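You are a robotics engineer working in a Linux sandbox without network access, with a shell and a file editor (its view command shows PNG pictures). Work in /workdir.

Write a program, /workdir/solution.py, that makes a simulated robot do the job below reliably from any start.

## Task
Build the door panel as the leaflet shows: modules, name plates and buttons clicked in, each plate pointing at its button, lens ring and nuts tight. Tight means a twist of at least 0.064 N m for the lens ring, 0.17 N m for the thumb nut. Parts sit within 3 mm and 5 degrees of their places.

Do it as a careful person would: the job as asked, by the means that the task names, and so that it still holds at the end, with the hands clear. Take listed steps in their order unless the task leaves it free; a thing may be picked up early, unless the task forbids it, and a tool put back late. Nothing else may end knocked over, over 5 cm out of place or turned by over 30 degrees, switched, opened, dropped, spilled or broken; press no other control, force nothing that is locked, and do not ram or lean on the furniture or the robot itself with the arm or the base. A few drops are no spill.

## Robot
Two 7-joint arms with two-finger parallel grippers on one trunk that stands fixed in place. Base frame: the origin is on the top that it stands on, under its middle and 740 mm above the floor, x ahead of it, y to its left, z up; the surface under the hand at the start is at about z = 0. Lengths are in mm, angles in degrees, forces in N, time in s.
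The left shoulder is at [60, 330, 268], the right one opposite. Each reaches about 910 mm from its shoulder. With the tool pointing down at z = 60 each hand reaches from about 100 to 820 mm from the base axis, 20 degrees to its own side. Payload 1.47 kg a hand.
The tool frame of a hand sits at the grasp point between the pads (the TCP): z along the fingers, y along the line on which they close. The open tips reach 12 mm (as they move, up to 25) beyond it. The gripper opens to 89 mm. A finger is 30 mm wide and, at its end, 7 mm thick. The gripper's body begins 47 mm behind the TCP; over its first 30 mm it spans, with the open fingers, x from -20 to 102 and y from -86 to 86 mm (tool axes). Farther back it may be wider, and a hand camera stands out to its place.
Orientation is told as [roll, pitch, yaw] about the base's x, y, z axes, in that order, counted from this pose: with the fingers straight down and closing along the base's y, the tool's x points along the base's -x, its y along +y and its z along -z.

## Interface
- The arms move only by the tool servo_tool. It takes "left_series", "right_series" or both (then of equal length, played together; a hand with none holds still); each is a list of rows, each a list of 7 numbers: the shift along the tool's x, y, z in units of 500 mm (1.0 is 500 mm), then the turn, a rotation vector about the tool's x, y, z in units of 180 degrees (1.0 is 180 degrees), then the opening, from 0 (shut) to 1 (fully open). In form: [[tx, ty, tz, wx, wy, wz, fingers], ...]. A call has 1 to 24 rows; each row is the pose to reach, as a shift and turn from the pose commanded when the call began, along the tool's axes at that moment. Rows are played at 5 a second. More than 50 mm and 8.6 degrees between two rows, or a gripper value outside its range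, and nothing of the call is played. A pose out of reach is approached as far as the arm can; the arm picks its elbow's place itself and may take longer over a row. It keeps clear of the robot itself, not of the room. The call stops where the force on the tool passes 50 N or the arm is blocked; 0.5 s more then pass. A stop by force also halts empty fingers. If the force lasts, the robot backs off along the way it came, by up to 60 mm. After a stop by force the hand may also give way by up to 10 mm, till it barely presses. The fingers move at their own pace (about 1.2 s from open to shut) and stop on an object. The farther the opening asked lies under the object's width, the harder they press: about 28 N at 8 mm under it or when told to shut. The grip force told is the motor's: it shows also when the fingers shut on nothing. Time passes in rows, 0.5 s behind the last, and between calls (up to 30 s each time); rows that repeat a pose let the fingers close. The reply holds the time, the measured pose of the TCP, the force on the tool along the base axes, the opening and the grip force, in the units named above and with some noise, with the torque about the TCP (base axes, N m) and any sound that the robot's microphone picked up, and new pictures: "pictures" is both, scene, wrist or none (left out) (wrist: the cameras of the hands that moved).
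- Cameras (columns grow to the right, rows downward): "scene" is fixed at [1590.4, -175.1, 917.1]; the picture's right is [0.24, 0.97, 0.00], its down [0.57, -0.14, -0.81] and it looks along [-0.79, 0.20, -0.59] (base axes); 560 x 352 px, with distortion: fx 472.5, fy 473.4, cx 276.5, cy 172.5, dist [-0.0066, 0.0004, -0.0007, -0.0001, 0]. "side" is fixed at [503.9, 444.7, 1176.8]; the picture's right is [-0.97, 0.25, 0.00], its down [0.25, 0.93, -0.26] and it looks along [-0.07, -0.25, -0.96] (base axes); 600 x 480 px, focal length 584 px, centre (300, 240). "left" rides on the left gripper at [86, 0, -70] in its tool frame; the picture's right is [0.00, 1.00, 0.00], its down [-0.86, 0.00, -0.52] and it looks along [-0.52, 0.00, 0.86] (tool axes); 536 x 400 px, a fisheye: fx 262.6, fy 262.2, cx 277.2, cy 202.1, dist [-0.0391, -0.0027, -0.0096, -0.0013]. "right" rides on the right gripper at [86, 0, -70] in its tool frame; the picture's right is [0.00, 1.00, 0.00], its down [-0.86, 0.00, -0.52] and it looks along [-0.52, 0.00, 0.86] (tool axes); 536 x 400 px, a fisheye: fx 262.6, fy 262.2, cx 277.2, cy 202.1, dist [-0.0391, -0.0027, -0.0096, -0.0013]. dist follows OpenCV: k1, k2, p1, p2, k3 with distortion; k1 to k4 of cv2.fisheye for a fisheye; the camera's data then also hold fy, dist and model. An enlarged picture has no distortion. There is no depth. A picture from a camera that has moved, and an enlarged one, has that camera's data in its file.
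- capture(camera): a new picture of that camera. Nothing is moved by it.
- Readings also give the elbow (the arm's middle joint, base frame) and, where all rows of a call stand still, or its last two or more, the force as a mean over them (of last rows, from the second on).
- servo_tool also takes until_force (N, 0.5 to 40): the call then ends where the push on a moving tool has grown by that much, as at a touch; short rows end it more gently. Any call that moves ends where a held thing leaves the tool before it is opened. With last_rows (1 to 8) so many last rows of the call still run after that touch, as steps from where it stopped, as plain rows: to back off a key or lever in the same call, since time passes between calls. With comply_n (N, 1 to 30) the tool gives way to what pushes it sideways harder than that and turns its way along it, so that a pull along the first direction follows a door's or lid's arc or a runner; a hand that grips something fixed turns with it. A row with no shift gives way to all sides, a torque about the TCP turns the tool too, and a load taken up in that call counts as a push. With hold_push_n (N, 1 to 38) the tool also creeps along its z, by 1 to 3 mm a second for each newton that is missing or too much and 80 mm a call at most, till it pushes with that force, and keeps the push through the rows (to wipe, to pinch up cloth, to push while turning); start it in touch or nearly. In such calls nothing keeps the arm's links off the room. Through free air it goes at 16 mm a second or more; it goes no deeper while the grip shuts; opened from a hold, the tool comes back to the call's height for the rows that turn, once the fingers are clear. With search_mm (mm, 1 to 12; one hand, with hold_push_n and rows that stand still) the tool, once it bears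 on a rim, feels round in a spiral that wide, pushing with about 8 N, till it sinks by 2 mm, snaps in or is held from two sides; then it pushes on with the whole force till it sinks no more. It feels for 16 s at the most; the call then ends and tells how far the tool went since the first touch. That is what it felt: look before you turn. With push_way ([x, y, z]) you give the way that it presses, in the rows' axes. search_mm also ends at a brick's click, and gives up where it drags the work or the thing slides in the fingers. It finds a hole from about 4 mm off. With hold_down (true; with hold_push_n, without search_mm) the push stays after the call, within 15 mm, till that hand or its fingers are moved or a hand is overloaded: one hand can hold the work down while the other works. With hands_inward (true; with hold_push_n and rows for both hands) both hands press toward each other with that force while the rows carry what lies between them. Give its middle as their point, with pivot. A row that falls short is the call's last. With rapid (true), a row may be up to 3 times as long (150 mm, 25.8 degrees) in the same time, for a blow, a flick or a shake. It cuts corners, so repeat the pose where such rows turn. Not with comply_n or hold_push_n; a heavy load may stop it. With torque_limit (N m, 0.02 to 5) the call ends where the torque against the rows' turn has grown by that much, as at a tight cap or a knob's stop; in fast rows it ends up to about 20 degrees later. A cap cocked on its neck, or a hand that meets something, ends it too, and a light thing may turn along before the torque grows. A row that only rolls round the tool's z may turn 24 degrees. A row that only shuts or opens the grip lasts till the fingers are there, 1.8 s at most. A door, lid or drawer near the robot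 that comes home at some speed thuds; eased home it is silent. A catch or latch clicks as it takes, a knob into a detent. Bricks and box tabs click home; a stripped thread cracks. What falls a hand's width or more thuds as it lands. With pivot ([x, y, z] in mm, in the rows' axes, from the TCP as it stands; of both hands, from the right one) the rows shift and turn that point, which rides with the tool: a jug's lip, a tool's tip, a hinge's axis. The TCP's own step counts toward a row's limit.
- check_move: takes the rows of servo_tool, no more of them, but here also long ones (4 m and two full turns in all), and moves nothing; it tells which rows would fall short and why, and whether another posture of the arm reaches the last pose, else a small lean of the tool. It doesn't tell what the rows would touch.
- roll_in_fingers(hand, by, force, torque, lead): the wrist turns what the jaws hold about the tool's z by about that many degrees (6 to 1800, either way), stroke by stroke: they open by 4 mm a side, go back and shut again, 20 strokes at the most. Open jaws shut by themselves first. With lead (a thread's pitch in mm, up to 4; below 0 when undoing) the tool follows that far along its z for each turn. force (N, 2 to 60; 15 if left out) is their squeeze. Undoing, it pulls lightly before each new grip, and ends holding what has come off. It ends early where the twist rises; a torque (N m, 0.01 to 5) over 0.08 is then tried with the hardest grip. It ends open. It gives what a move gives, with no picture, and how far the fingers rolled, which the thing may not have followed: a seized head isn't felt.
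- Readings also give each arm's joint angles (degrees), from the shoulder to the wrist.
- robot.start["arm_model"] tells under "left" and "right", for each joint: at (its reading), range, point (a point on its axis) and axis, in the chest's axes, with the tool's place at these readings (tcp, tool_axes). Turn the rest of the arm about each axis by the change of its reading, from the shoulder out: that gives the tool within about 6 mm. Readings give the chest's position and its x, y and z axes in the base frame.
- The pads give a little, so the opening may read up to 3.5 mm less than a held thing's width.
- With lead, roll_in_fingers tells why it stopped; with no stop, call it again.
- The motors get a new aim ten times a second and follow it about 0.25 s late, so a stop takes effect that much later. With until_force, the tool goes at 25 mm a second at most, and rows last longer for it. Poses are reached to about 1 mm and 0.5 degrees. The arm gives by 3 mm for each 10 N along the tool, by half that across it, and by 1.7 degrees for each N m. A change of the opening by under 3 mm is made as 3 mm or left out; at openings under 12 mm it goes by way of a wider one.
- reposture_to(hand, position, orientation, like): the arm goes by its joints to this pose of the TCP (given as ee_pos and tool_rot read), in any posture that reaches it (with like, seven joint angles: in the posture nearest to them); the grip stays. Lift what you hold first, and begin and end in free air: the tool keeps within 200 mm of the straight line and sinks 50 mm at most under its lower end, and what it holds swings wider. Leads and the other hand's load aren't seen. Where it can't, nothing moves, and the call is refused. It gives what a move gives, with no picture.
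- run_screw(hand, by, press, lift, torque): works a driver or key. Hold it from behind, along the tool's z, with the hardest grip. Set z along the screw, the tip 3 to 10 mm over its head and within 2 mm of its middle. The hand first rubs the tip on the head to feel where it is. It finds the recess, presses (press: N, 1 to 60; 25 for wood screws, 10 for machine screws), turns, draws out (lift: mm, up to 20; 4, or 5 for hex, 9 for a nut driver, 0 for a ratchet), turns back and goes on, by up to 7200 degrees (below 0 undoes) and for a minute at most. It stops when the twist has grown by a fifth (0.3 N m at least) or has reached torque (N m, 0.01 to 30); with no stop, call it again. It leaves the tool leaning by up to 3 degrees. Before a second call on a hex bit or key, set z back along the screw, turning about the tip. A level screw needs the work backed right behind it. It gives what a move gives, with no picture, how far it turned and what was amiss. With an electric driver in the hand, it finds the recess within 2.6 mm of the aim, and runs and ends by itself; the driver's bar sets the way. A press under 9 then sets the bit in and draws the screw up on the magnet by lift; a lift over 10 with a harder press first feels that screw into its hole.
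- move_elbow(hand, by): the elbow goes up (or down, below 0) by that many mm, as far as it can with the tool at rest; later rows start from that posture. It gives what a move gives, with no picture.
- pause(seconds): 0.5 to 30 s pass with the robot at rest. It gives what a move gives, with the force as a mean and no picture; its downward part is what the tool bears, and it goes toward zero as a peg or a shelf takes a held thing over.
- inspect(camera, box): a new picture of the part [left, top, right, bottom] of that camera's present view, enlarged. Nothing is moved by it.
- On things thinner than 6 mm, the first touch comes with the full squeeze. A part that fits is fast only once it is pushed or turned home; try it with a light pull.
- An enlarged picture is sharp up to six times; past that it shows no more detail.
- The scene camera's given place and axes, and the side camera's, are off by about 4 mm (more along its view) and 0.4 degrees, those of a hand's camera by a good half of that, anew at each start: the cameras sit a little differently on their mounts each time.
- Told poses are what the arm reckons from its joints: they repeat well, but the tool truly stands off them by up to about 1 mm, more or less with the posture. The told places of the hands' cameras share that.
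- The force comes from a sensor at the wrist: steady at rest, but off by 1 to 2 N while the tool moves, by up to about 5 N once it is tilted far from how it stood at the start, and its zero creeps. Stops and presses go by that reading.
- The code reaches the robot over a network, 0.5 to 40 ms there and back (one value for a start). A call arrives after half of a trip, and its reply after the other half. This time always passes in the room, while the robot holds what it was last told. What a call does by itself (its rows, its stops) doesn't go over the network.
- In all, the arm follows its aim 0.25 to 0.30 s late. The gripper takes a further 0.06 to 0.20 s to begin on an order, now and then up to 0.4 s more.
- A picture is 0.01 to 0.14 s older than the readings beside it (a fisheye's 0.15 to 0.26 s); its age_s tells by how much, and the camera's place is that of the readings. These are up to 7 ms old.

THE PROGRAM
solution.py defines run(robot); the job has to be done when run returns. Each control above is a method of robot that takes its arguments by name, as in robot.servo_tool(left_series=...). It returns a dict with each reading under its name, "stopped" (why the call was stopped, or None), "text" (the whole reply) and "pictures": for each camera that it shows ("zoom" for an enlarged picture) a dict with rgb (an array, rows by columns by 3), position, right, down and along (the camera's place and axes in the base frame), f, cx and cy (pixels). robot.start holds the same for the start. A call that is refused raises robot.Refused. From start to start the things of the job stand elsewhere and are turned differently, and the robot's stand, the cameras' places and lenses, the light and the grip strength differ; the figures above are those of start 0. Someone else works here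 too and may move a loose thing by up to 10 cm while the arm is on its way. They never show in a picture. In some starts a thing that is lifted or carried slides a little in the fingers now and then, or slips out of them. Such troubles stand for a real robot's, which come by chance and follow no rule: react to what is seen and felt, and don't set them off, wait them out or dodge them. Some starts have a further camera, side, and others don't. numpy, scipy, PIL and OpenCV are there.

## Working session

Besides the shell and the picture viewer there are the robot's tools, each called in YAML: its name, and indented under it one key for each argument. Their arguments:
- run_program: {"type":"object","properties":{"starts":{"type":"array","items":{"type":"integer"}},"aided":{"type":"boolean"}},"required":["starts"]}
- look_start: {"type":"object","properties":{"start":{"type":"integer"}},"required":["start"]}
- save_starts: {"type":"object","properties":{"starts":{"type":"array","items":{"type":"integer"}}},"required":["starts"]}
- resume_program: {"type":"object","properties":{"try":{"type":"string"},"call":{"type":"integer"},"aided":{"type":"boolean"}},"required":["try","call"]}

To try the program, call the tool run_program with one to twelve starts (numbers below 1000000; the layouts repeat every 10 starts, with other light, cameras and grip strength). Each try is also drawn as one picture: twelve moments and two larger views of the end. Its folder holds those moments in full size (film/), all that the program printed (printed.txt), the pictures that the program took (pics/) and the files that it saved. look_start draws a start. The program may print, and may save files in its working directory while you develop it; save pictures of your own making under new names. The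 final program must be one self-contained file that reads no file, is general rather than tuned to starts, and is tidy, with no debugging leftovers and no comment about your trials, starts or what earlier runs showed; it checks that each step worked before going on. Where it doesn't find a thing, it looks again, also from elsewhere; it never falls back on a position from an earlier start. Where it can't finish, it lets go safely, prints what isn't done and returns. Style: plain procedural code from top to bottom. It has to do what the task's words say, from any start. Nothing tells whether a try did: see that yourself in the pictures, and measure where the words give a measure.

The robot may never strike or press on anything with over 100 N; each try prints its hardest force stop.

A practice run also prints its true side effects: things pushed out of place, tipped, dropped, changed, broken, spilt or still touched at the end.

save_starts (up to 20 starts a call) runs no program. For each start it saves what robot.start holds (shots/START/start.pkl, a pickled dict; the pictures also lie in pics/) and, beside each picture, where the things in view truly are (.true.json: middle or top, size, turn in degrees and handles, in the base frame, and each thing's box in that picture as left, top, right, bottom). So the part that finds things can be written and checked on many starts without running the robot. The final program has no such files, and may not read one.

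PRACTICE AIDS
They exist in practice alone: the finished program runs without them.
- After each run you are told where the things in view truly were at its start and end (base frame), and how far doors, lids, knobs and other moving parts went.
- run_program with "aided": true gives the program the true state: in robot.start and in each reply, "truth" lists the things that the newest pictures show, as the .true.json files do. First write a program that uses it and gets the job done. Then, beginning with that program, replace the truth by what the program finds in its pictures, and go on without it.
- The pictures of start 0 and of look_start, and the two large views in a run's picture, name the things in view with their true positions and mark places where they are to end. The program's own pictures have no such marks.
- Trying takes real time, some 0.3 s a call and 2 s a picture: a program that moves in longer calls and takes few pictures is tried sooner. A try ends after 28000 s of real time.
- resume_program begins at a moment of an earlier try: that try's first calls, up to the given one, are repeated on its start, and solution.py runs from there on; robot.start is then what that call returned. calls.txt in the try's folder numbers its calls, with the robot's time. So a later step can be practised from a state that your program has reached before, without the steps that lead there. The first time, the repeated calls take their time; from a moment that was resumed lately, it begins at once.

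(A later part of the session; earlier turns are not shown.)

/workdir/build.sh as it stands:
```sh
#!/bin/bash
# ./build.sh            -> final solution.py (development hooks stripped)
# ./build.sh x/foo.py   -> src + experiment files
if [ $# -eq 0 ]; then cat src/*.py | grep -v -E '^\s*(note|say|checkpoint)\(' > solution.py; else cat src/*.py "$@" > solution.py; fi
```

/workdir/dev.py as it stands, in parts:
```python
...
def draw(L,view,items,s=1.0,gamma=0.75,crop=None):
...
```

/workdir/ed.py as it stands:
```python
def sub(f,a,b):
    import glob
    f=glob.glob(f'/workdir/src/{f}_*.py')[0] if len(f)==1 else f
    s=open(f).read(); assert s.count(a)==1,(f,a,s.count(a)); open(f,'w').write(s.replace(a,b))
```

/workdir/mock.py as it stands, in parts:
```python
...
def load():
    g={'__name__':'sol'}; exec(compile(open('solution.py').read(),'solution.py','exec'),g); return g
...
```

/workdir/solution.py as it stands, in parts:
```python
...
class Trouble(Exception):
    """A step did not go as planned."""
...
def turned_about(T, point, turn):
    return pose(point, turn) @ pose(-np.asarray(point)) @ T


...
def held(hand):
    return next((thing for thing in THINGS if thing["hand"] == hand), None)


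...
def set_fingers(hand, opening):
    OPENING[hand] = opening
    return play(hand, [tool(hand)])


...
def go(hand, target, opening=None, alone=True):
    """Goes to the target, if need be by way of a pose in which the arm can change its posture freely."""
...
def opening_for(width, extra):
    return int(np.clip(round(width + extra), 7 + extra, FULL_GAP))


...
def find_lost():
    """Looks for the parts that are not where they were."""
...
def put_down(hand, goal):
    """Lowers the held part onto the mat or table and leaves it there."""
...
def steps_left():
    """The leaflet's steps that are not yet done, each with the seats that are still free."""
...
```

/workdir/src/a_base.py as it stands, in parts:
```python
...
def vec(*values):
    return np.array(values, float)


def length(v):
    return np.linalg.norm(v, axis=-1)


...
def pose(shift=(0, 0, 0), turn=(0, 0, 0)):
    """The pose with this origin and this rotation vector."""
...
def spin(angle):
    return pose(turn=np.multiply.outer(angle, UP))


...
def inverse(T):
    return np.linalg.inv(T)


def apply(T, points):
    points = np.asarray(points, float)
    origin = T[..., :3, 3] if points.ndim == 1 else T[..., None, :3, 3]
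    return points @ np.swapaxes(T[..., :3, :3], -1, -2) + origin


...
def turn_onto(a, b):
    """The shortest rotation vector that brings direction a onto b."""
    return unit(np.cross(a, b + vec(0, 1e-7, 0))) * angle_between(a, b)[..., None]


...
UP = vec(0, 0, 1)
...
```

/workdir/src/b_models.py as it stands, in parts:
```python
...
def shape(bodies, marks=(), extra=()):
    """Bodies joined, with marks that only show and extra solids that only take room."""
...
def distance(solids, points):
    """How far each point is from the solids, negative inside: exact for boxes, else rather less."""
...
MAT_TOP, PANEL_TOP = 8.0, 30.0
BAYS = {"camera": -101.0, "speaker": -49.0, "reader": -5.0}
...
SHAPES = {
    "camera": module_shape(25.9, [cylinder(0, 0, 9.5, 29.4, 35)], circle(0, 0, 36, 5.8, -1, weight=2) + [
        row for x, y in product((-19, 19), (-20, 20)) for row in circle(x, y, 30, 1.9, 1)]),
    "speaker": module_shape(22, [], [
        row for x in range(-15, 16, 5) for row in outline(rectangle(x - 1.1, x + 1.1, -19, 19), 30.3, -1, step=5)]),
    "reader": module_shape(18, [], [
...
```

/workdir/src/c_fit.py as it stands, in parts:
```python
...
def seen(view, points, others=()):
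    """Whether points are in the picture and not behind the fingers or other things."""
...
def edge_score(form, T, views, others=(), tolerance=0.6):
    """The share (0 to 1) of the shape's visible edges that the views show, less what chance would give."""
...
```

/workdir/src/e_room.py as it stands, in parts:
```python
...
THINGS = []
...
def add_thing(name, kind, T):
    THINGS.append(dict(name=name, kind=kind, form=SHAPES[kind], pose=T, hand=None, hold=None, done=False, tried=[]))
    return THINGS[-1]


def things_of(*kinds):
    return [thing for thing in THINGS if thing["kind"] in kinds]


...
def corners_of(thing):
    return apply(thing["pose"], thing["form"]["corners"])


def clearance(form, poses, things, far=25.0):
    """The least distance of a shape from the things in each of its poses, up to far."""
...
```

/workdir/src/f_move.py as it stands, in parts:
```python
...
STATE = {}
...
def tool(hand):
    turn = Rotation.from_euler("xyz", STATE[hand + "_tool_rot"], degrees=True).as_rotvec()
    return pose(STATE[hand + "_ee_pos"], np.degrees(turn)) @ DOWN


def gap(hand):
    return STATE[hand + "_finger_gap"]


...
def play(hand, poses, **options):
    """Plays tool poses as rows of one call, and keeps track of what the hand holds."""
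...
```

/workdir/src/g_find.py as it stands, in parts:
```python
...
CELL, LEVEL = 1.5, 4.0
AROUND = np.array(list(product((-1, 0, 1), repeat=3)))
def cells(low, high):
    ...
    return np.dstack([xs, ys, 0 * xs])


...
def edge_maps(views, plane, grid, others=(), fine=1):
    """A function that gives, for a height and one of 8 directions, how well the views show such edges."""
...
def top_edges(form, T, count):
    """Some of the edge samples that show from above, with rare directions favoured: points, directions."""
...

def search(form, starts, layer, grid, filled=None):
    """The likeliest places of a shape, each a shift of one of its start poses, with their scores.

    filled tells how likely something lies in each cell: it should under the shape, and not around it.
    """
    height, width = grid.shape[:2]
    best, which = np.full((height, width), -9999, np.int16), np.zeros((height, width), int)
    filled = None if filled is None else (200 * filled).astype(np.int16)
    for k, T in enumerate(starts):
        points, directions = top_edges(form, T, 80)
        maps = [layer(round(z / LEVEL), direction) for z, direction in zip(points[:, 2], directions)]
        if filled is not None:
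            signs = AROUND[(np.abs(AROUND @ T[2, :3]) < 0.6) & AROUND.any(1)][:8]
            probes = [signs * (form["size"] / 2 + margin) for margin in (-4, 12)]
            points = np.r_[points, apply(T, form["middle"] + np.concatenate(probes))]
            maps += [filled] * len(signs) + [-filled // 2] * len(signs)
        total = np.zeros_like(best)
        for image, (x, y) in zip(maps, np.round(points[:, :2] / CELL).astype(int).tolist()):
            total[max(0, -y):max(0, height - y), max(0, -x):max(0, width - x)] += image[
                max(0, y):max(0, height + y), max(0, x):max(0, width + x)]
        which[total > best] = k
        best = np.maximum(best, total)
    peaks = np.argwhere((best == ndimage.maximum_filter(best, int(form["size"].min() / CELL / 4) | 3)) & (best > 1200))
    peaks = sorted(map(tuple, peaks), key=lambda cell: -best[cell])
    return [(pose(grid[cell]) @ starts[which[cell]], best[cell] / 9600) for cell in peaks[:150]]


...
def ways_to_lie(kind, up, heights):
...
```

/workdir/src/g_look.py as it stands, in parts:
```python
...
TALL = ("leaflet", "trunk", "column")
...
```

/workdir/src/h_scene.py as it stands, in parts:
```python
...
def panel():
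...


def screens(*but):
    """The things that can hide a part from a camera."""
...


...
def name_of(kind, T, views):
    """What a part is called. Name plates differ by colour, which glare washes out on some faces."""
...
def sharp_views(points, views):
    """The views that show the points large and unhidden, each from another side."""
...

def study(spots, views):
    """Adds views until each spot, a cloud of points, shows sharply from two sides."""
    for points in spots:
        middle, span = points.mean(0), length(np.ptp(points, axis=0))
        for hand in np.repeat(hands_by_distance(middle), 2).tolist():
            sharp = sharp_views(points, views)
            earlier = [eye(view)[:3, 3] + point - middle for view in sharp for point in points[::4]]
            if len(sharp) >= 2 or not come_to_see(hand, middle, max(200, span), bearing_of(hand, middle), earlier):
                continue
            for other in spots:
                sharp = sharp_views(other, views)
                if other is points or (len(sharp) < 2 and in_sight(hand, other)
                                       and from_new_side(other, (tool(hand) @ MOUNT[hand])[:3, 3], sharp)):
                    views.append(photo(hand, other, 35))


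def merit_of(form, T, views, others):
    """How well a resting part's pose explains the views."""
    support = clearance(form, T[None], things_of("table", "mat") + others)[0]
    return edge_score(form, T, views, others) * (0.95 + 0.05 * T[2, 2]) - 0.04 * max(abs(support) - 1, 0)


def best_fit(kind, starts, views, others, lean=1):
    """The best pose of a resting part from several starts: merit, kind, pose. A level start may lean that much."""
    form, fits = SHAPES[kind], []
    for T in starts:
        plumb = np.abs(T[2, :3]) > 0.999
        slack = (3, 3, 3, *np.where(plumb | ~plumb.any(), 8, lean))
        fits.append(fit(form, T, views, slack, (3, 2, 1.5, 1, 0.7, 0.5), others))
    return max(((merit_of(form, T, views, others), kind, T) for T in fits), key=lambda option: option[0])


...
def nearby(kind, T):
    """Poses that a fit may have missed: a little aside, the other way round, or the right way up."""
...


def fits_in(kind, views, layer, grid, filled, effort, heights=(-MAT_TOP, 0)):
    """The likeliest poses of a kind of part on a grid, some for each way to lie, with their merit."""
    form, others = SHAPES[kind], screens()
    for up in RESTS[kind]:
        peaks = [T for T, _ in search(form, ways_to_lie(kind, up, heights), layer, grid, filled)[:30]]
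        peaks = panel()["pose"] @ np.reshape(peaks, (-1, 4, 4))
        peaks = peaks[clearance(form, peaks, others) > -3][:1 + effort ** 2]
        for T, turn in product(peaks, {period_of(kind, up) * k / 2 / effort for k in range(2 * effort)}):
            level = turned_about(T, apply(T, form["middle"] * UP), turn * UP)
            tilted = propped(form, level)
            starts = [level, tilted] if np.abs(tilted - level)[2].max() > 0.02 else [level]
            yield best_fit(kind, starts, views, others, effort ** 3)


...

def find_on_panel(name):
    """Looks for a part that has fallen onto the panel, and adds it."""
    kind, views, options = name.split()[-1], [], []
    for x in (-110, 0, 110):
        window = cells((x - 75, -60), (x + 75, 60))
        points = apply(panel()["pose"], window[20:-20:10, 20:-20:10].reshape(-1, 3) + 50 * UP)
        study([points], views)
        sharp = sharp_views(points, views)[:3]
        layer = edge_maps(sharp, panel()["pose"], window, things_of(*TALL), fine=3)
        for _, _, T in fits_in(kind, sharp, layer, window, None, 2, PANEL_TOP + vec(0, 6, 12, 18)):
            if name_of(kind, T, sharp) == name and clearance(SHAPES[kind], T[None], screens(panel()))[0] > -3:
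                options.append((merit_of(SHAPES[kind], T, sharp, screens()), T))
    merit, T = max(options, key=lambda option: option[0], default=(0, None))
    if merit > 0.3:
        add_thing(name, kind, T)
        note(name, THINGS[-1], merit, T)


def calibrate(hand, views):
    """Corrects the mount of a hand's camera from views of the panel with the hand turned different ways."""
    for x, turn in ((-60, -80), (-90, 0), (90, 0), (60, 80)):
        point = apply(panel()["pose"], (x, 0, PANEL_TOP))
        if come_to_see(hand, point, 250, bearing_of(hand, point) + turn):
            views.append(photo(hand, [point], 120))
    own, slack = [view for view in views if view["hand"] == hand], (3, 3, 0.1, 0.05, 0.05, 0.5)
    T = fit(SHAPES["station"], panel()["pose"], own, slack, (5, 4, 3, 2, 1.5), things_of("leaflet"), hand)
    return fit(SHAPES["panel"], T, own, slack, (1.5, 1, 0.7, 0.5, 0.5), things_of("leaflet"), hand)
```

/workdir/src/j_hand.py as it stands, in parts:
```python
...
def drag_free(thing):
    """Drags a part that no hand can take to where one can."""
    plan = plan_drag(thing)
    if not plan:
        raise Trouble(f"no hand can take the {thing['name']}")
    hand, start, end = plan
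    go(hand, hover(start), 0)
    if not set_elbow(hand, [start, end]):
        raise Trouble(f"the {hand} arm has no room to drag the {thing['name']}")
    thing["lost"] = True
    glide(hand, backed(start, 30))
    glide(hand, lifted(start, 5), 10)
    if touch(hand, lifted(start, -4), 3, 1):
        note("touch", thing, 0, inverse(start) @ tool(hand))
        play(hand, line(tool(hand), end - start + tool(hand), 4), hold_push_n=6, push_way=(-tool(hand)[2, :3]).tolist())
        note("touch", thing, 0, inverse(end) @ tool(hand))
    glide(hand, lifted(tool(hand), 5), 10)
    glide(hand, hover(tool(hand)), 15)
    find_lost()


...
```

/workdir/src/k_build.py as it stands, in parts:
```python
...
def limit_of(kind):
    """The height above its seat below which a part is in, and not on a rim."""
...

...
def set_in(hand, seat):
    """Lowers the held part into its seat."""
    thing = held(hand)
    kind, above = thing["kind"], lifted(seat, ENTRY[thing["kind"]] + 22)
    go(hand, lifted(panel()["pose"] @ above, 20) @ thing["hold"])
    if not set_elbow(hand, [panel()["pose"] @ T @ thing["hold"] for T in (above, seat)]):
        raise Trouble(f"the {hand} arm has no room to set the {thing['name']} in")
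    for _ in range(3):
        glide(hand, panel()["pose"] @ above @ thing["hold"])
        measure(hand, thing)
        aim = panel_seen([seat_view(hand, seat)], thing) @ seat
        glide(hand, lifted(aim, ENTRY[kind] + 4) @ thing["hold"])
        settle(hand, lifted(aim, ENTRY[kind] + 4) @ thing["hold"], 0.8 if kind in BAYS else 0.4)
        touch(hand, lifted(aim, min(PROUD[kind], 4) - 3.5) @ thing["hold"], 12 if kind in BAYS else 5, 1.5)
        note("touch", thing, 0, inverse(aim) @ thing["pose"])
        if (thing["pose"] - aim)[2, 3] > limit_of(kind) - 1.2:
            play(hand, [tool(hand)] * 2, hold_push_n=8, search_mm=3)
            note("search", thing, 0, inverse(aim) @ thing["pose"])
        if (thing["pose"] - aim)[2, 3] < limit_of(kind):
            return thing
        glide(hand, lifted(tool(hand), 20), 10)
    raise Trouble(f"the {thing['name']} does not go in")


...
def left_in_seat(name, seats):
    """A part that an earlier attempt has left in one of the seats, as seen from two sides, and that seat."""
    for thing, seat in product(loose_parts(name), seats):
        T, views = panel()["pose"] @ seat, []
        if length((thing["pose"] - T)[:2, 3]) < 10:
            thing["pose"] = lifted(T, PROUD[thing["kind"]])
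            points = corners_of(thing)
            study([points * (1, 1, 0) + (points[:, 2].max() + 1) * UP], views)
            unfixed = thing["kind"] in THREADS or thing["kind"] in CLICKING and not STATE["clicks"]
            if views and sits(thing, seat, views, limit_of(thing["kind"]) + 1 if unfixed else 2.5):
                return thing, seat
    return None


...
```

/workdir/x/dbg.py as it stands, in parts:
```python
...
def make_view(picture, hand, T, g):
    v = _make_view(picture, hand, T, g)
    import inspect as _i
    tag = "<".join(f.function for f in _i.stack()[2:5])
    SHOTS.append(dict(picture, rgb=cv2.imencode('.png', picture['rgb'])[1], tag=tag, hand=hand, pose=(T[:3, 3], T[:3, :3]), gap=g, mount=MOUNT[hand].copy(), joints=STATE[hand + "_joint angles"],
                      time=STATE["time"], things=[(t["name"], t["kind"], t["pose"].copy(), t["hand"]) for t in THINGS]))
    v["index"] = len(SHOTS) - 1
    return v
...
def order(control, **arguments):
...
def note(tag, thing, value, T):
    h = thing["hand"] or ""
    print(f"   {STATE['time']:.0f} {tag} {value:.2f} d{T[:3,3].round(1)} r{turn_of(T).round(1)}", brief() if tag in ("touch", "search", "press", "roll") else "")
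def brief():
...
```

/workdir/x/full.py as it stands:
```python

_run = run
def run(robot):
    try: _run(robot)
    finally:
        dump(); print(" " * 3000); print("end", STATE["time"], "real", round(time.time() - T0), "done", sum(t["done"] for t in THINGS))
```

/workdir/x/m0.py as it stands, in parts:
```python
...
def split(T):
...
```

View /workdir/v/a.png

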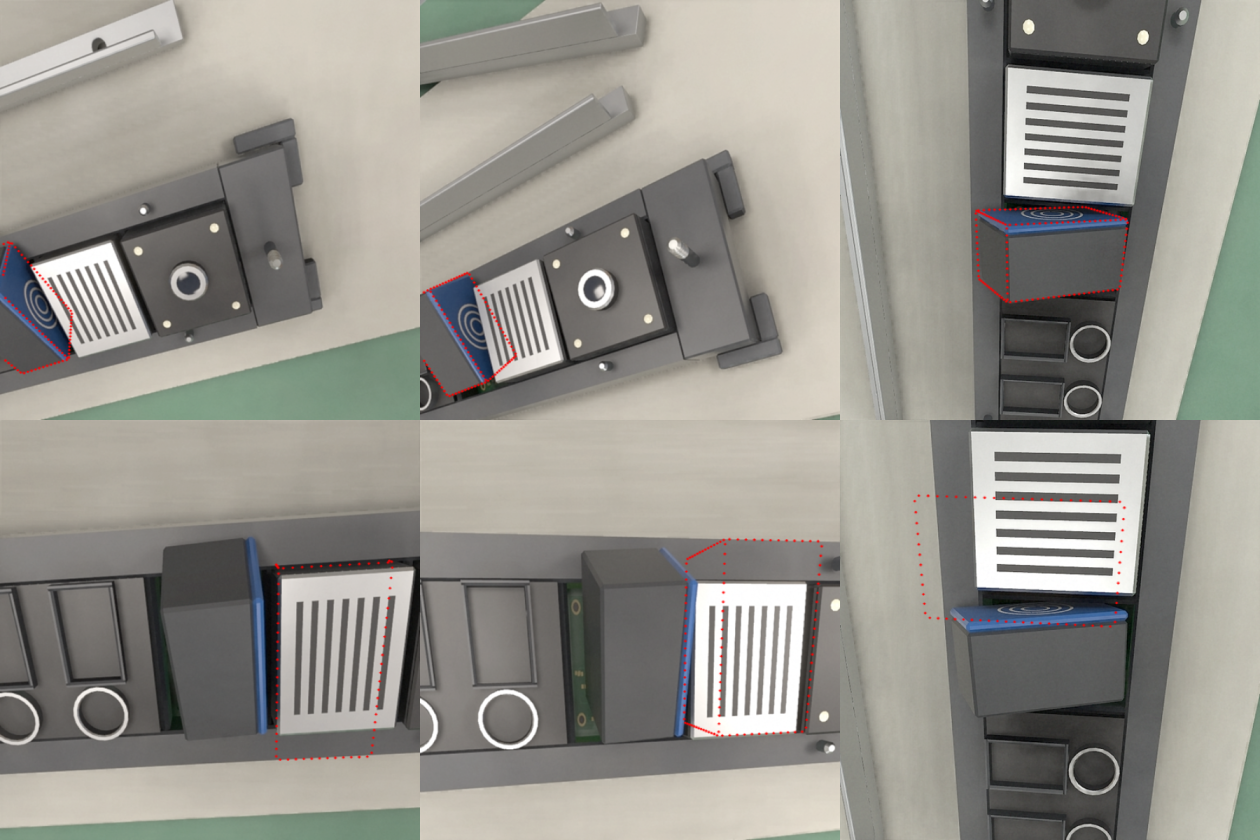

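```bash
cd /workdir && python3 - <<'EOF'
from ed import sub
G='/workdir/src/g_find.py'
sub(G,'''def search(form, starts, layer, grid, filled=None):''','''def add_shifted(total, image, shift):
    ends = [[slice(max(0, sign * step), max(0, size + sign * step)) for step, size in zip(shift, total.shape)]
            for sign in (-1, 1)]
    total[tuple(ends[0])] += image[tuple(ends[1])]


def search(form, starts, layer, grid, filled=None):''')
sub(G,'''    height, width = grid.shape[:2]
    best, which = np.full((height, width), -9999, np.int16), np.zeros((height, width), int)
''','''    best, which = np.full(grid.shape[:2], -9999, np.int16), np.zeros(grid.shape[:2], int)
''')
sub(G,'''        for image, (x, y) in zip(maps, np.round(points[:, :2] / CELL).astype(int).tolist()):
            total[max(0, -y):max(0, height - y), max(0, -x):max(0, width - x)] += image[
                max(0, y):max(0, height + y), max(0, x):max(0, width + x)]
''','''        for image, shift in zip(maps, np.round(points[:, 1::-1] / CELL).astype(int).tolist()):
            add_shifted(total, image, shift)
''')
s=open(G).read()+'''

def search_space(form, stacks, points, possible):
    """The likeliest poses of a shape that lies any way up, with its middle at one of the possible points.

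    stacks holds, for each of the 8 directions, the edge maps of all the points' levels.
    """
    longest, count, found = np.argmax(form["size"]), round(0.6 * length(form["size"])), []
    pitches = min(15, 1300 / form["size"][longest]) * np.arange(-4, 5)
    blank = np.where(possible, 0, -9999).astype(np.int16)
    for pitch, roll in np.radians(list(product(pitches, range(0, 360, 15)))):
        up, peaks = np.roll([np.sin(pitch), np.cos(pitch) * np.cos(roll), np.cos(pitch) * np.sin(roll)], longest), []
        for T in spin(np.arange(count) * 360 / count) @ pose(turn=turn_onto(up, UP)) @ pose(-form["middle"]):
            (edges, directions), total = top_edges(form, T, 60), blank.copy()
            for direction, shift in zip(directions, np.round(edges[:, ::-1] / (LEVEL, CELL, CELL)).astype(int).tolist()):
                add_shifted(total, stacks[direction], shift)
            peaks.append((total.max(), pose(points.reshape(-1, 3)[np.argmax(total)]) @ T))
        found += sorted(peaks, key=lambda peak: -peak[0])[:2]
    return [T for _, T in sorted(found, key=lambda peak: -peak[0])[:80]]
'''
open(G,'w').write(s)
sub('h','''def merit_of(form, T, views, others):
    """How well a resting part's pose explains the views."""
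    support = clearance(form, T[None], things_of("table", "mat") + others)[0]
    return edge_score(form, T, views, others) * (0.95 + 0.05 * T[2, 2]) - 0.04 * max(abs(support) - 1, 0)
''','''def hollow(kind, thing):
    """How deep a part can lie within the outline of a thing."""
    return (18 if kind in BAYS else 5) * (thing is panel())


def merit_of(kind, T, views, others):
    """How well a resting part's pose explains the views, less what it hovers above things or sinks into them."""
    below = things_of("table", "mat") + others
    gaps = vec(*(clearance(SHAPES[kind], T[None], [thing])[0] for thing in below))
    amiss = max(gaps.min(), -np.min(gaps + [hollow(kind, thing) for thing in below]))
    return edge_score(SHAPES[kind], T, views, others) * (0.95 + 0.05 * T[2, 2]) - 0.04 * max(amiss - 1, 0)
''')
sub('h','merit_of(form, T, views, others), kind','merit_of(kind, T, views, others), kind')
sub('h','''def fits_in(kind, views, layer, grid, filled, effort, heights=(-MAT_TOP, 0)):''','''def fits_in(kind, views, layer, grid, filled, effort):''')
sub('h','''ways_to_lie(kind, up, heights), layer''','''ways_to_lie(kind, up, (-MAT_TOP, 0)), layer''')
s=open('src/h_scene.py').read(); a=s.index('def find_on_panel'); b=s.index('def calibrate')
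s=s[:a]+'''def places_on_panel(kind, views):
    """The likeliest poses of a part that lies on the panel or leans against it."""
    form, frame, levels = SHAPES[kind], panel()["pose"], np.arange(1, 23)
    reach = panel()["form"]["size"][:2] / 2 + form["size"].max() / 3 + 10
    grid = cells(-reach, reach)
    points = grid + levels[:, None, None, None] * LEVEL * UP
    gaps = [distance(thing["form"]["solids"], apply(inverse(thing["pose"]) @ frame, points)) for thing in screens()]
    room = np.min([gap + hollow(kind, thing) for gap, thing in zip(gaps, screens())], 0)
    layer, nearest = edge_maps(views, frame, grid, things_of(*TALL), fine=2), np.min(gaps, 0)
    stacks = [np.array([layer(level, direction) for level in levels]) * (nearest > 3) for direction in range(8)]
    possible = (room > form["size"].min() / 2 - 3) & (nearest < form["size"].max() / 2 + 4)
    return frame @ search_space(form, stacks, points, possible)


def find_on_panel(name, wide):
    """Looks for a part that has fallen onto the panel, and adds it."""
    kind, views = name.split()[-1], []
    study([apply(panel()["pose"], AROUND * (45, 40, 10) + (x, 0, 50)) for x in (-120, -40, 40, 120)], views)
    fits = [best_fit(kind, [T], views, screens(), 8) for T in places_on_panel(kind, views + wide)]
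    options = []
    for _, _, T in sorted(fits, key=lambda option: -option[0])[:4]:
        points = apply(T, SHAPES[kind]["corners"])
        study([points * (1, 1, 0) + points[:, 2].max() * UP], views)
        options.append(best_fit(kind, nearby(kind, T), views, screens(), 8))
    merit, _, T = max(options, key=lambda option: option[0])
    note("on panel", None, merit, T)
    if merit > 0.3 and name_of(kind, T, [view for view in views if seen(view, T[None, :3, 3]).all()] or views) == name:
        add_thing(name, kind, T)


'''+s[b:]
open('src/h_scene.py','w').write(s)
sub('/workdir/src/j_hand.py','find_on_panel(name)','find_on_panel(name, views)')
sub('k','''        if (thing["pose"] - aim)[2, 3] > limit_of(kind) - 1.2:
            play(hand, [tool(hand)] * 2, hold_push_n=8, search_mm=3)
            note("search", thing, 0, inverse(aim) @ thing["pose"])
        if (thing["pose"] - aim)[2, 3] < limit_of(kind):
''','''        if (thing["pose"] - aim)[2, 3] > limit_of(kind) - 1.2:
            play(hand, [tool(hand)] * 2, hold_push_n=8, push_way=downward(hand), search_mm=3)
            note("search", thing, 0, inverse(aim) @ thing["pose"])
        if (thing["pose"] - aim)[2, 3] < limit_of(kind) and length((thing["pose"] - aim)[:2, 3]) < 4.5:
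''')
sub('/workdir/src/j_hand.py','push_way=(-tool(hand)[2, :3]).tolist()','push_way=downward(hand)')
sub('f','''def gap(hand):''','''def downward(hand):
    """The way straight down in the tool's axes."""
    return (-tool(hand)[2, :3]).tolist()


def gap(hand):''')
EOF
sed -i 's/    h = thing\["hand"\] or ""\n//' x/dbg.py; python3 - <<'EOF'
s=open('/workdir/x/dbg.py').read().replace('    h = thing["hand"] or ""\n','')
s=s.replace('time=STATE["time"], things=[(t["name"], t["kind"], t["pose"].copy(), t["hand"]) for t in THINGS]))','time=STATE["time"], truth=STATE.get("truth"), things=[(t["name"], t["kind"], t["pose"].copy(), t["hand"]) for t in THINGS]))')
open('/workdir/x/dbg.py','w').write(s)
EOF
grep -h " search " runs/03[056]*/printed.txt | grep -o "d\[[^]]*\]" | tr -d 'd[]' | awk '{l=sqrt($1*$1+$2*$2); printf "%.1f/%.1f ", l,$3}'; echo; cat mock.py | head -60; python3 -c "
import json; print(json.dumps(json.load(open('/workdir/shots/0/pics/000_right.true.json')))[:900])"
```

```text
1.1/8.0 1.9/0.7 0.9/0.9 1.4/0.7 0.5/-0.6 1.4/-0.4 1.2/0.1 0.8/5.3 1.1/2.4 1.0/0.7 1.0/0.1 1.3/0.5 1.0/0.1 1.1/-1.8 0.5/5.7 1.3/1.6 1.6/0.4 1.1/1.0 1.9/-0.4 1.3/0.2 1.4/-0.1 1.5/1.4 0.4/0.8 1.7/1.1 1.2/0.2 0.9/-0.1 1.1/0.2 1.1/0.8 1.3/-1.7 1.4/5.3 0.6/5.3 0.9/6.4 2.9/-0.5 1.7/1.9 1.0/0.7 0.9/0.6 1.0/0.5 1.0/-0.0 0.8/0.3 0.4/2.1 0.5/7.0 0.6/0.4 1.5/0.5 2.2/0.5 0.9/-0.4 0.9/0.2 0.8/0.3 1.0/1.1 1.0/1.7 0.7/1.3 0.5/0.4 0.4/1.2 1.1/1.4 1.1/1.0 1.6/1.2 1.6/-0.4 0.4/0.1 1.2/2.8 0.7/1.7 1.7/0.6 0.8/1.3 0.5/1.5 3.0/0.7 0.4/1.0 1.3/0.7 1.3/0.7 0.8/0.4 1.9/-0.0 1.4/0.3 0.8/0.0 0.7/5.9 1.2/1.0 0.7/1.7 1.6/0.7 1.5/0.5 1.6/0.0 0.6/-1.4 1.5/-0.2 1.3/0.2 7.1/12.5 1.7/0.7 0.5/-0.3 1.0/0.6 1.1/0.4 0.8/0.5 0.5/0.9 
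import pickle,numpy as np
class Mock:
    class Refused(Exception): pass
    def __init__(s,g,start):
        s.g=g; s.start=pickle.load(open(f'shots/{start}/start.pkl','rb')); s.q={h:np.array([s.start[h+'_joint angles']]) for h in('left','right')}
        s.gap={h:88.8 for h in s.q}; s.t=0; s.calls=0; s.width={h:0 for h in s.q}; s.minease=99
    def T(s,h): return s.g['forward'](h,s.q[h])[2][0]
    def reply(s,text='',stopped=None,**k):
        g=s.g; r=dict(time=round(s.t,1),text=text,stopped=stopped,pictures={}); s.calls+=1
        for h in s.q:
            T=s.T(h); r[h+'_ee_pos']=T[:3,3].round(1).tolist(); r[h+'_tool_rot']=g['Rotation'].from_matrix((T@g['DOWN'])[:3,:3]).as_euler('xyz',degrees=True).round(1).tolist()
            r[h+'_joint angles']=s.q[h][0].round(1).tolist(); r[h+'_finger_gap']=s.gap[h]; r[h+'_wrist_force']=[0,0,0]; r[h+'_ft_torque']=[0,0,0]; r[h+'_grasp_force']=0
        r.update(k); return r
    def servo_tool(s,left_series=None,right_series=None,**o):
        g=s.g
        for h,rows in(('left',left_series),('right',right_series)):
            if not rows: continue
            assert 1<=len(rows)<=24,len(rows)
            T0=s.T(h); last=np.eye(4)
            for r in np.array(rows):
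                D=g['pose'](r[:3]*500,r[3:6]*180); E=g['inverse'](last)@D; last=D; w=g['turn_of'](E)
                assert np.linalg.norm(E[:3,3])<=50 and (np.linalg.norm(w)<=8.6 or (np.linalg.norm(w[:2])<.5 and abs(w[2])<=24.01)),(E,w)
                s.q[h],m=g['solve'](h,(T0@D)[None],s.q[h],np.ones(7),6); s.gap[h]=max(r[6]*88.8,s.width[h] if r[6]*88.8<s.width[h]-2 and s.gap[h]>=s.width[h] else 0); s.t+=.2
                e=g['arm_ease'](h,s.q[h],m)[0]
                if e<-8: print('   MOCK ease',h,round(e),s.q[h].round())
        s.t+=.5
        return s.reply('snap' if len(left_series or right_series)==2 else '')
    def roll_in_fingers(s,hand,**k): s.gap[hand]+=8; s.t+=60; return s.reply('rose to the torque')
    def check_move(s,**k): return s.reply('every row is in reach')
    def move_elbow(s,**k): return s.reply()
    def pause(s,**k): return s.reply()
    def reposture_to(s,hand,position,orientation,like): s.q[hand]=np.array([like]); s.t+=2; return s.reply()
    def inspect(s,camera,box):
        assert 0<=box[0]<box[2]<=536 and 0<=box[1]<box[3]<=400,box
        L=s.start['pictures'][camera]; f=L['f']; a=(np.array(box,float).reshape(2,2)-(L['cx'],L['cy']))/f; a=np.tan(a); F=536/(a[1]-a[0]).mean()
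        return s.reply(pictures={'zoom':dict(rgb=np.zeros((536,536,3),np.uint8),f=F,cx=-a[0,0]*F,cy=-a[0,1]*F)})
def load():
    g={'__name__':'sol'}; exec(compile(open('solution.py').read(),'solution.py','exec'),g); return g
if __name__=='__main__':
    import sys
    g=load(); m=Mock(g,int(sys.argv[1])); g['run'](m); print(m.t,m.calls)
{"time_s": 0.0, "things": [{"name": "side rail", "centre": [494.0, 70.0, 23.0], "size": [254.0, 14.0, 30.0], "yaw": 135.0, "tilt": 0, "foot_top_z": [8.0, 38.0], "box": [265, 51, 408, 178]}, {"name": "end block", "centre": [174.0, 449.0, 10.0], "size": [41.0, 84.0, 20.0], "yaw": -173.0, "tilt": 0, "foot_top_z": [0.0, 20.0], "box": [473, -12, 498, 16]}, {"name": "side rail", "centre": [603.0, 110.0, 20.0], "size": [254.0, 14.0, 30.0], "yaw": 147.0, "tilt": 9, "foot_top_z": [0.0, 40.0], "box": [298, 113, 404, 238]}, {"name": "end block", "centre": [403.0, 329.0, 10.0], "size": [41.0, 84.0, 20.0], "yaw": -125.0, "tilt": 0, "foot_top_z": [0.0, 20.0], "box": [439, 48, 498, 119]}, {"name": "camera module", "centre": [550.0, -264.0, 24.0], "size": [52.0, 54.0, 36.0], "yaw": -177.0, "tilt": 10, "foot_top_z": [0.0, 48.0], "box": [104, 140, 145, 178]}, {"name": "speaker module", "centre": [724.0, -
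```

```bash
cd /workdir && python3 - <<'EOF'
from ed import sub
s=open('src/h_scene.py').read(); a=s.index('def find_on_panel'); b=s.index('def calibrate')
s=s[:a]+'''def find_on_panel(name, wide):
    """Looks for a part that has fallen onto the panel, and adds it."""
    kind, views, options = name.split()[-1], [], []
    study([apply(panel()["pose"], AROUND * (45, 40, 10) + (x, 0, 50)) for x in (-120, -40, 40, 120)], views)
    fits = [best_fit(kind, [T], views, screens(), 8) for T in places_on_panel(kind, views + wide)]
    for _, _, T in sorted(fits, key=lambda option: -option[0])[:5]:
        points = top_of(apply(T, SHAPES[kind]["corners"]))
        study([points], views)
        merit, _, T = best_fit(kind, nearby(kind, T), views, screens(), 8)
        if name_of(kind, T, sharp_views(points, views) or views) == name:
            options.append((merit, T))
    merit, T = max(options, key=lambda option: option[0], default=(0, pose()))
    note("on panel", None, merit, T)
    if merit > 0.3:
        add_thing(name, kind, T)


'''+s[b:]
open('src/h_scene.py','w').write(s)
sub('h','''def study(spots, views):''','''def top_of(points):
    """The points, raised to just above the highest of them."""
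    return points * (1, 1, 0) + (points[:, 2].max() + 1) * UP


def study(spots, views):''')
sub('k','''            points = corners_of(thing)
            study([points * (1, 1, 0) + (points[:, 2].max() + 1) * UP], views)
''','''            study([top_of(corners_of(thing))], views)
''')
EOF
cat > t61.py <<'EOF'
from t60 import *
# t61.py RUN NAME [n-th search]
def case(d,name,n=0,usewide=True,show=True):
    S=pickle.load(open(d+'/shots.pkl','rb')); on=['find_on_panel' in s['tag'] for s in S]
    i0=[i for i in range(len(S)) if on[i] and not on[i-1]][n]; i1=i0
    while i1<len(S) and on[i1]: i1+=1
    wide=[i for i in range(i0) if S[i]['tag'].startswith('overview')][-16:]
    L,g,V=load(d,list(range(i0,i1))+wide); kind=name.split()[-1]; form=L.SHAPES[kind]; views,W=V[:i1-i0],V[i1-i0:]; t=time.time()
    F=L.places_on_panel(kind,views+W*usewide); print('search',round(time.time()-t))
    R=[(*L.best_fit(kind,[T],views,L.screens(),8),k) for k,T in enumerate(F)]; R.sort(key=lambda r:-r[0])
    for m,_,T,k in R[:6]: print(k,round(m,2),L.apply(T,form['middle']).round(1),T[2,:3].round(2))
    T=R[0][2]; vs=sorted(views,key=lambda v:-L.seen(v,L.apply(T,form['corners'])).mean())[:3]
    if show: cv2.imwrite('v/a.png',np.hstack([cv2.resize(draw(L,v,[(form,T)]),(450,450)) for v in vs]))
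if __name__=='__main__': case(sys.argv[1],sys.argv[2],*map(int,sys.argv[3:]))
EOF
(python3 t61.py runs/036_start97 reader > o1.txt &  python3 t61.py runs/036_start98 block > o2.txt; wait); cat o1.txt o2.txt
```

```text
search 62
1 0.43 [433.6  -0.5  47.8] [0.9  0.44 0.02]
5 0.42 [433.1  -1.6  47.3] [ 0.92  0.38 -0.01]
2 0.4 [433.2  -1.   48.3] [ 0.9  -0.44 -0.01]
14 0.4 [432.8  -0.9  47.6] [-0.9   0.44  0.01]
0 0.39 [433.3  -0.9  48.3] [-0.89  0.45 -0.01]
16 0.37 [432.7  -1.4  47.2] [-0.93 -0.38  0.  ]
search 92
2 0.48 [484.8 -50.4  71.7] [0.12 0.26 0.96]
0 0.48 [484.7 -50.3  71.6] [0.11 0.26 0.96]
8 0.48 [484.7 -50.4  71.6] [0.12 0.26 0.96]
21 0.48 [484.7 -50.3  71.6] [0.11 0.26 0.96]
30 0.39 [484.3 -50.2  72.5] [0.1  0.18 0.98]
3 0.38 [486.9 -59.2  72.6] [-0.11 -0.26  0.96]
```

```bash
cd /workdir && python3 - <<'EOF'
from ed import sub
sub('k','''        put_down(plan["hand"], plan["goal"])
    raise''','''        put_down(plan["hand"], plan["goal"])
        plan["thing"]["lost"] = abs(plan["start"][2, :3] @ plan["goal"][2, :3]) < 0.7  # turned over: look at it anew
        find_lost()
    raise''')
EOF
cat > x/drop.py <<'EOF'


DROP = {}
_set_in = set_in
def set_in(hand, seat):
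    if not DROP:
        rng = np.random.default_rng(int(STATE["robot"].start["pictures"]["scene"]["rgb"].sum())); first = rng.choice([0, 3, 7, 10])
        DROP.update(rng=rng, steps={k for k in range(first, 16) if rng.random() < 0.3 + first / 30}); print("drops at", sorted(DROP["steps"]))
    step, rng, thing = 16 - len(steps_left()), DROP["rng"], held(hand)
    if step in DROP["steps"]:
        DROP["steps"].discard(step)
        T = panel()["pose"] @ seat; T = turned_about(T, T[:3, 3], UP * rng.uniform(-40, 40))
        T[:3, 3] = apply(panel()["pose"], (np.clip(seat[0, 3] + rng.uniform(-110, 110), -150, 150), rng.uniform(-30, 30), rng.uniform(72, 85)))
        go(hand, T @ thing["hold"])
        thing.update(hand=None, lost=True); set_fingers(hand, opening_for(thing["width"], 6)); order("pause", seconds=1.0)
        raise Trouble(f"DROPPED at {apply(inverse(panel()['pose']), T[:3, 3]).round()}")
    return _set_in(hand, seat)
EOF
./build.sh x/dbg.py x/drop.py x/full.py && python3 -c "import solution" && cp solution.py old/sol_037.py && cat t35.py | head -50
```

```text
# whole job on the kinematic mock, vision stubbed
from t30 import *
from mock import Mock
for s in map(int,sys.argv[1:]):
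    L,g=world(s); m=Mock(g,s%10); L.STATE['robot']=m; t0=time.time(); print('==',s)
    lf=L.things_of('leaflet')[0]
    if s%10 in(5,8): lf['home']=lf['pose']; lf['pose']=pickle.load(open(f'aside{s%10}.pkl','rb'))
    g['see_leaflet']=lambda *a:0
    g['note']=lambda *a:0
    def say(p):
        m.width[p['hand']]=p['width']
        if VERB: print(p['thing']['name'],p['hand'],round(p['cost'],1),round(m.t),m.calls,round(time.time()-t0))
    g['say']=say
    for f in('confirm','measure','check_seat'): g[f]=lambda *a:0
    g['seat_view']=lambda *a:0; g['panel_seen']=lambda *a:L.panel()['pose']
    def drag_free(t):
        h,A,B=L.plan_drag(t); print('   drag',t['name'],h); L.go(h,L.hover(A),0); L.glide(h,A); L.glide(h,B); L.glide(h,L.hover(B)); t['pose']=L.pose((B-A)[:3,3])@t['pose']
    g['drag_free']=drag_free
    gr=g['grip']
    def grip(h,t,hold,w,*a): m.width[h]=w; gr(h,t,hold,w,*a)
    g['grip']=grip
    lg=g['let_go']
    def let_go(h): m.width[h]=0; lg(h)
    g['let_go']=let_go
    rp=g['reposture']
    def reposture(h,T,q):
        if VERB: print('    reposture',h,L.joints_of(h)[0].round(),q.round())
        rp(h,T,q)
    g['reposture']=reposture
    for h in L.HANDS:
        rp(h,L.ARM[h]['home'],L.ARM[h]['parked'][0])
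    def back():
        if 'home' in lf:
            m.width=dict.fromkeys(L.HANDS,30); L.put_leaflet_back(); D=lf['pose']@L.inverse(lf['home']); print('  back',L.length(L.apply(lf['pose'],lf['form']['corners'])-L.apply(lf['home'],lf['form']['corners'])).round(),(lf['pose']-lf['home'])[:3,3].round(),(L.apply(lf['pose'],L.BALANCE)-L.apply(lf['home'],L.BALANCE)).round(),L.turn_of(D).round())
    try: L.build(); back(); [L.park(h) for h in L.HANDS]
    except L.Trouble as e: print('FAILED',e)
    print('  sim',round(m.t),'calls',m.calls,'cpu',round(time.time()-t0))
```

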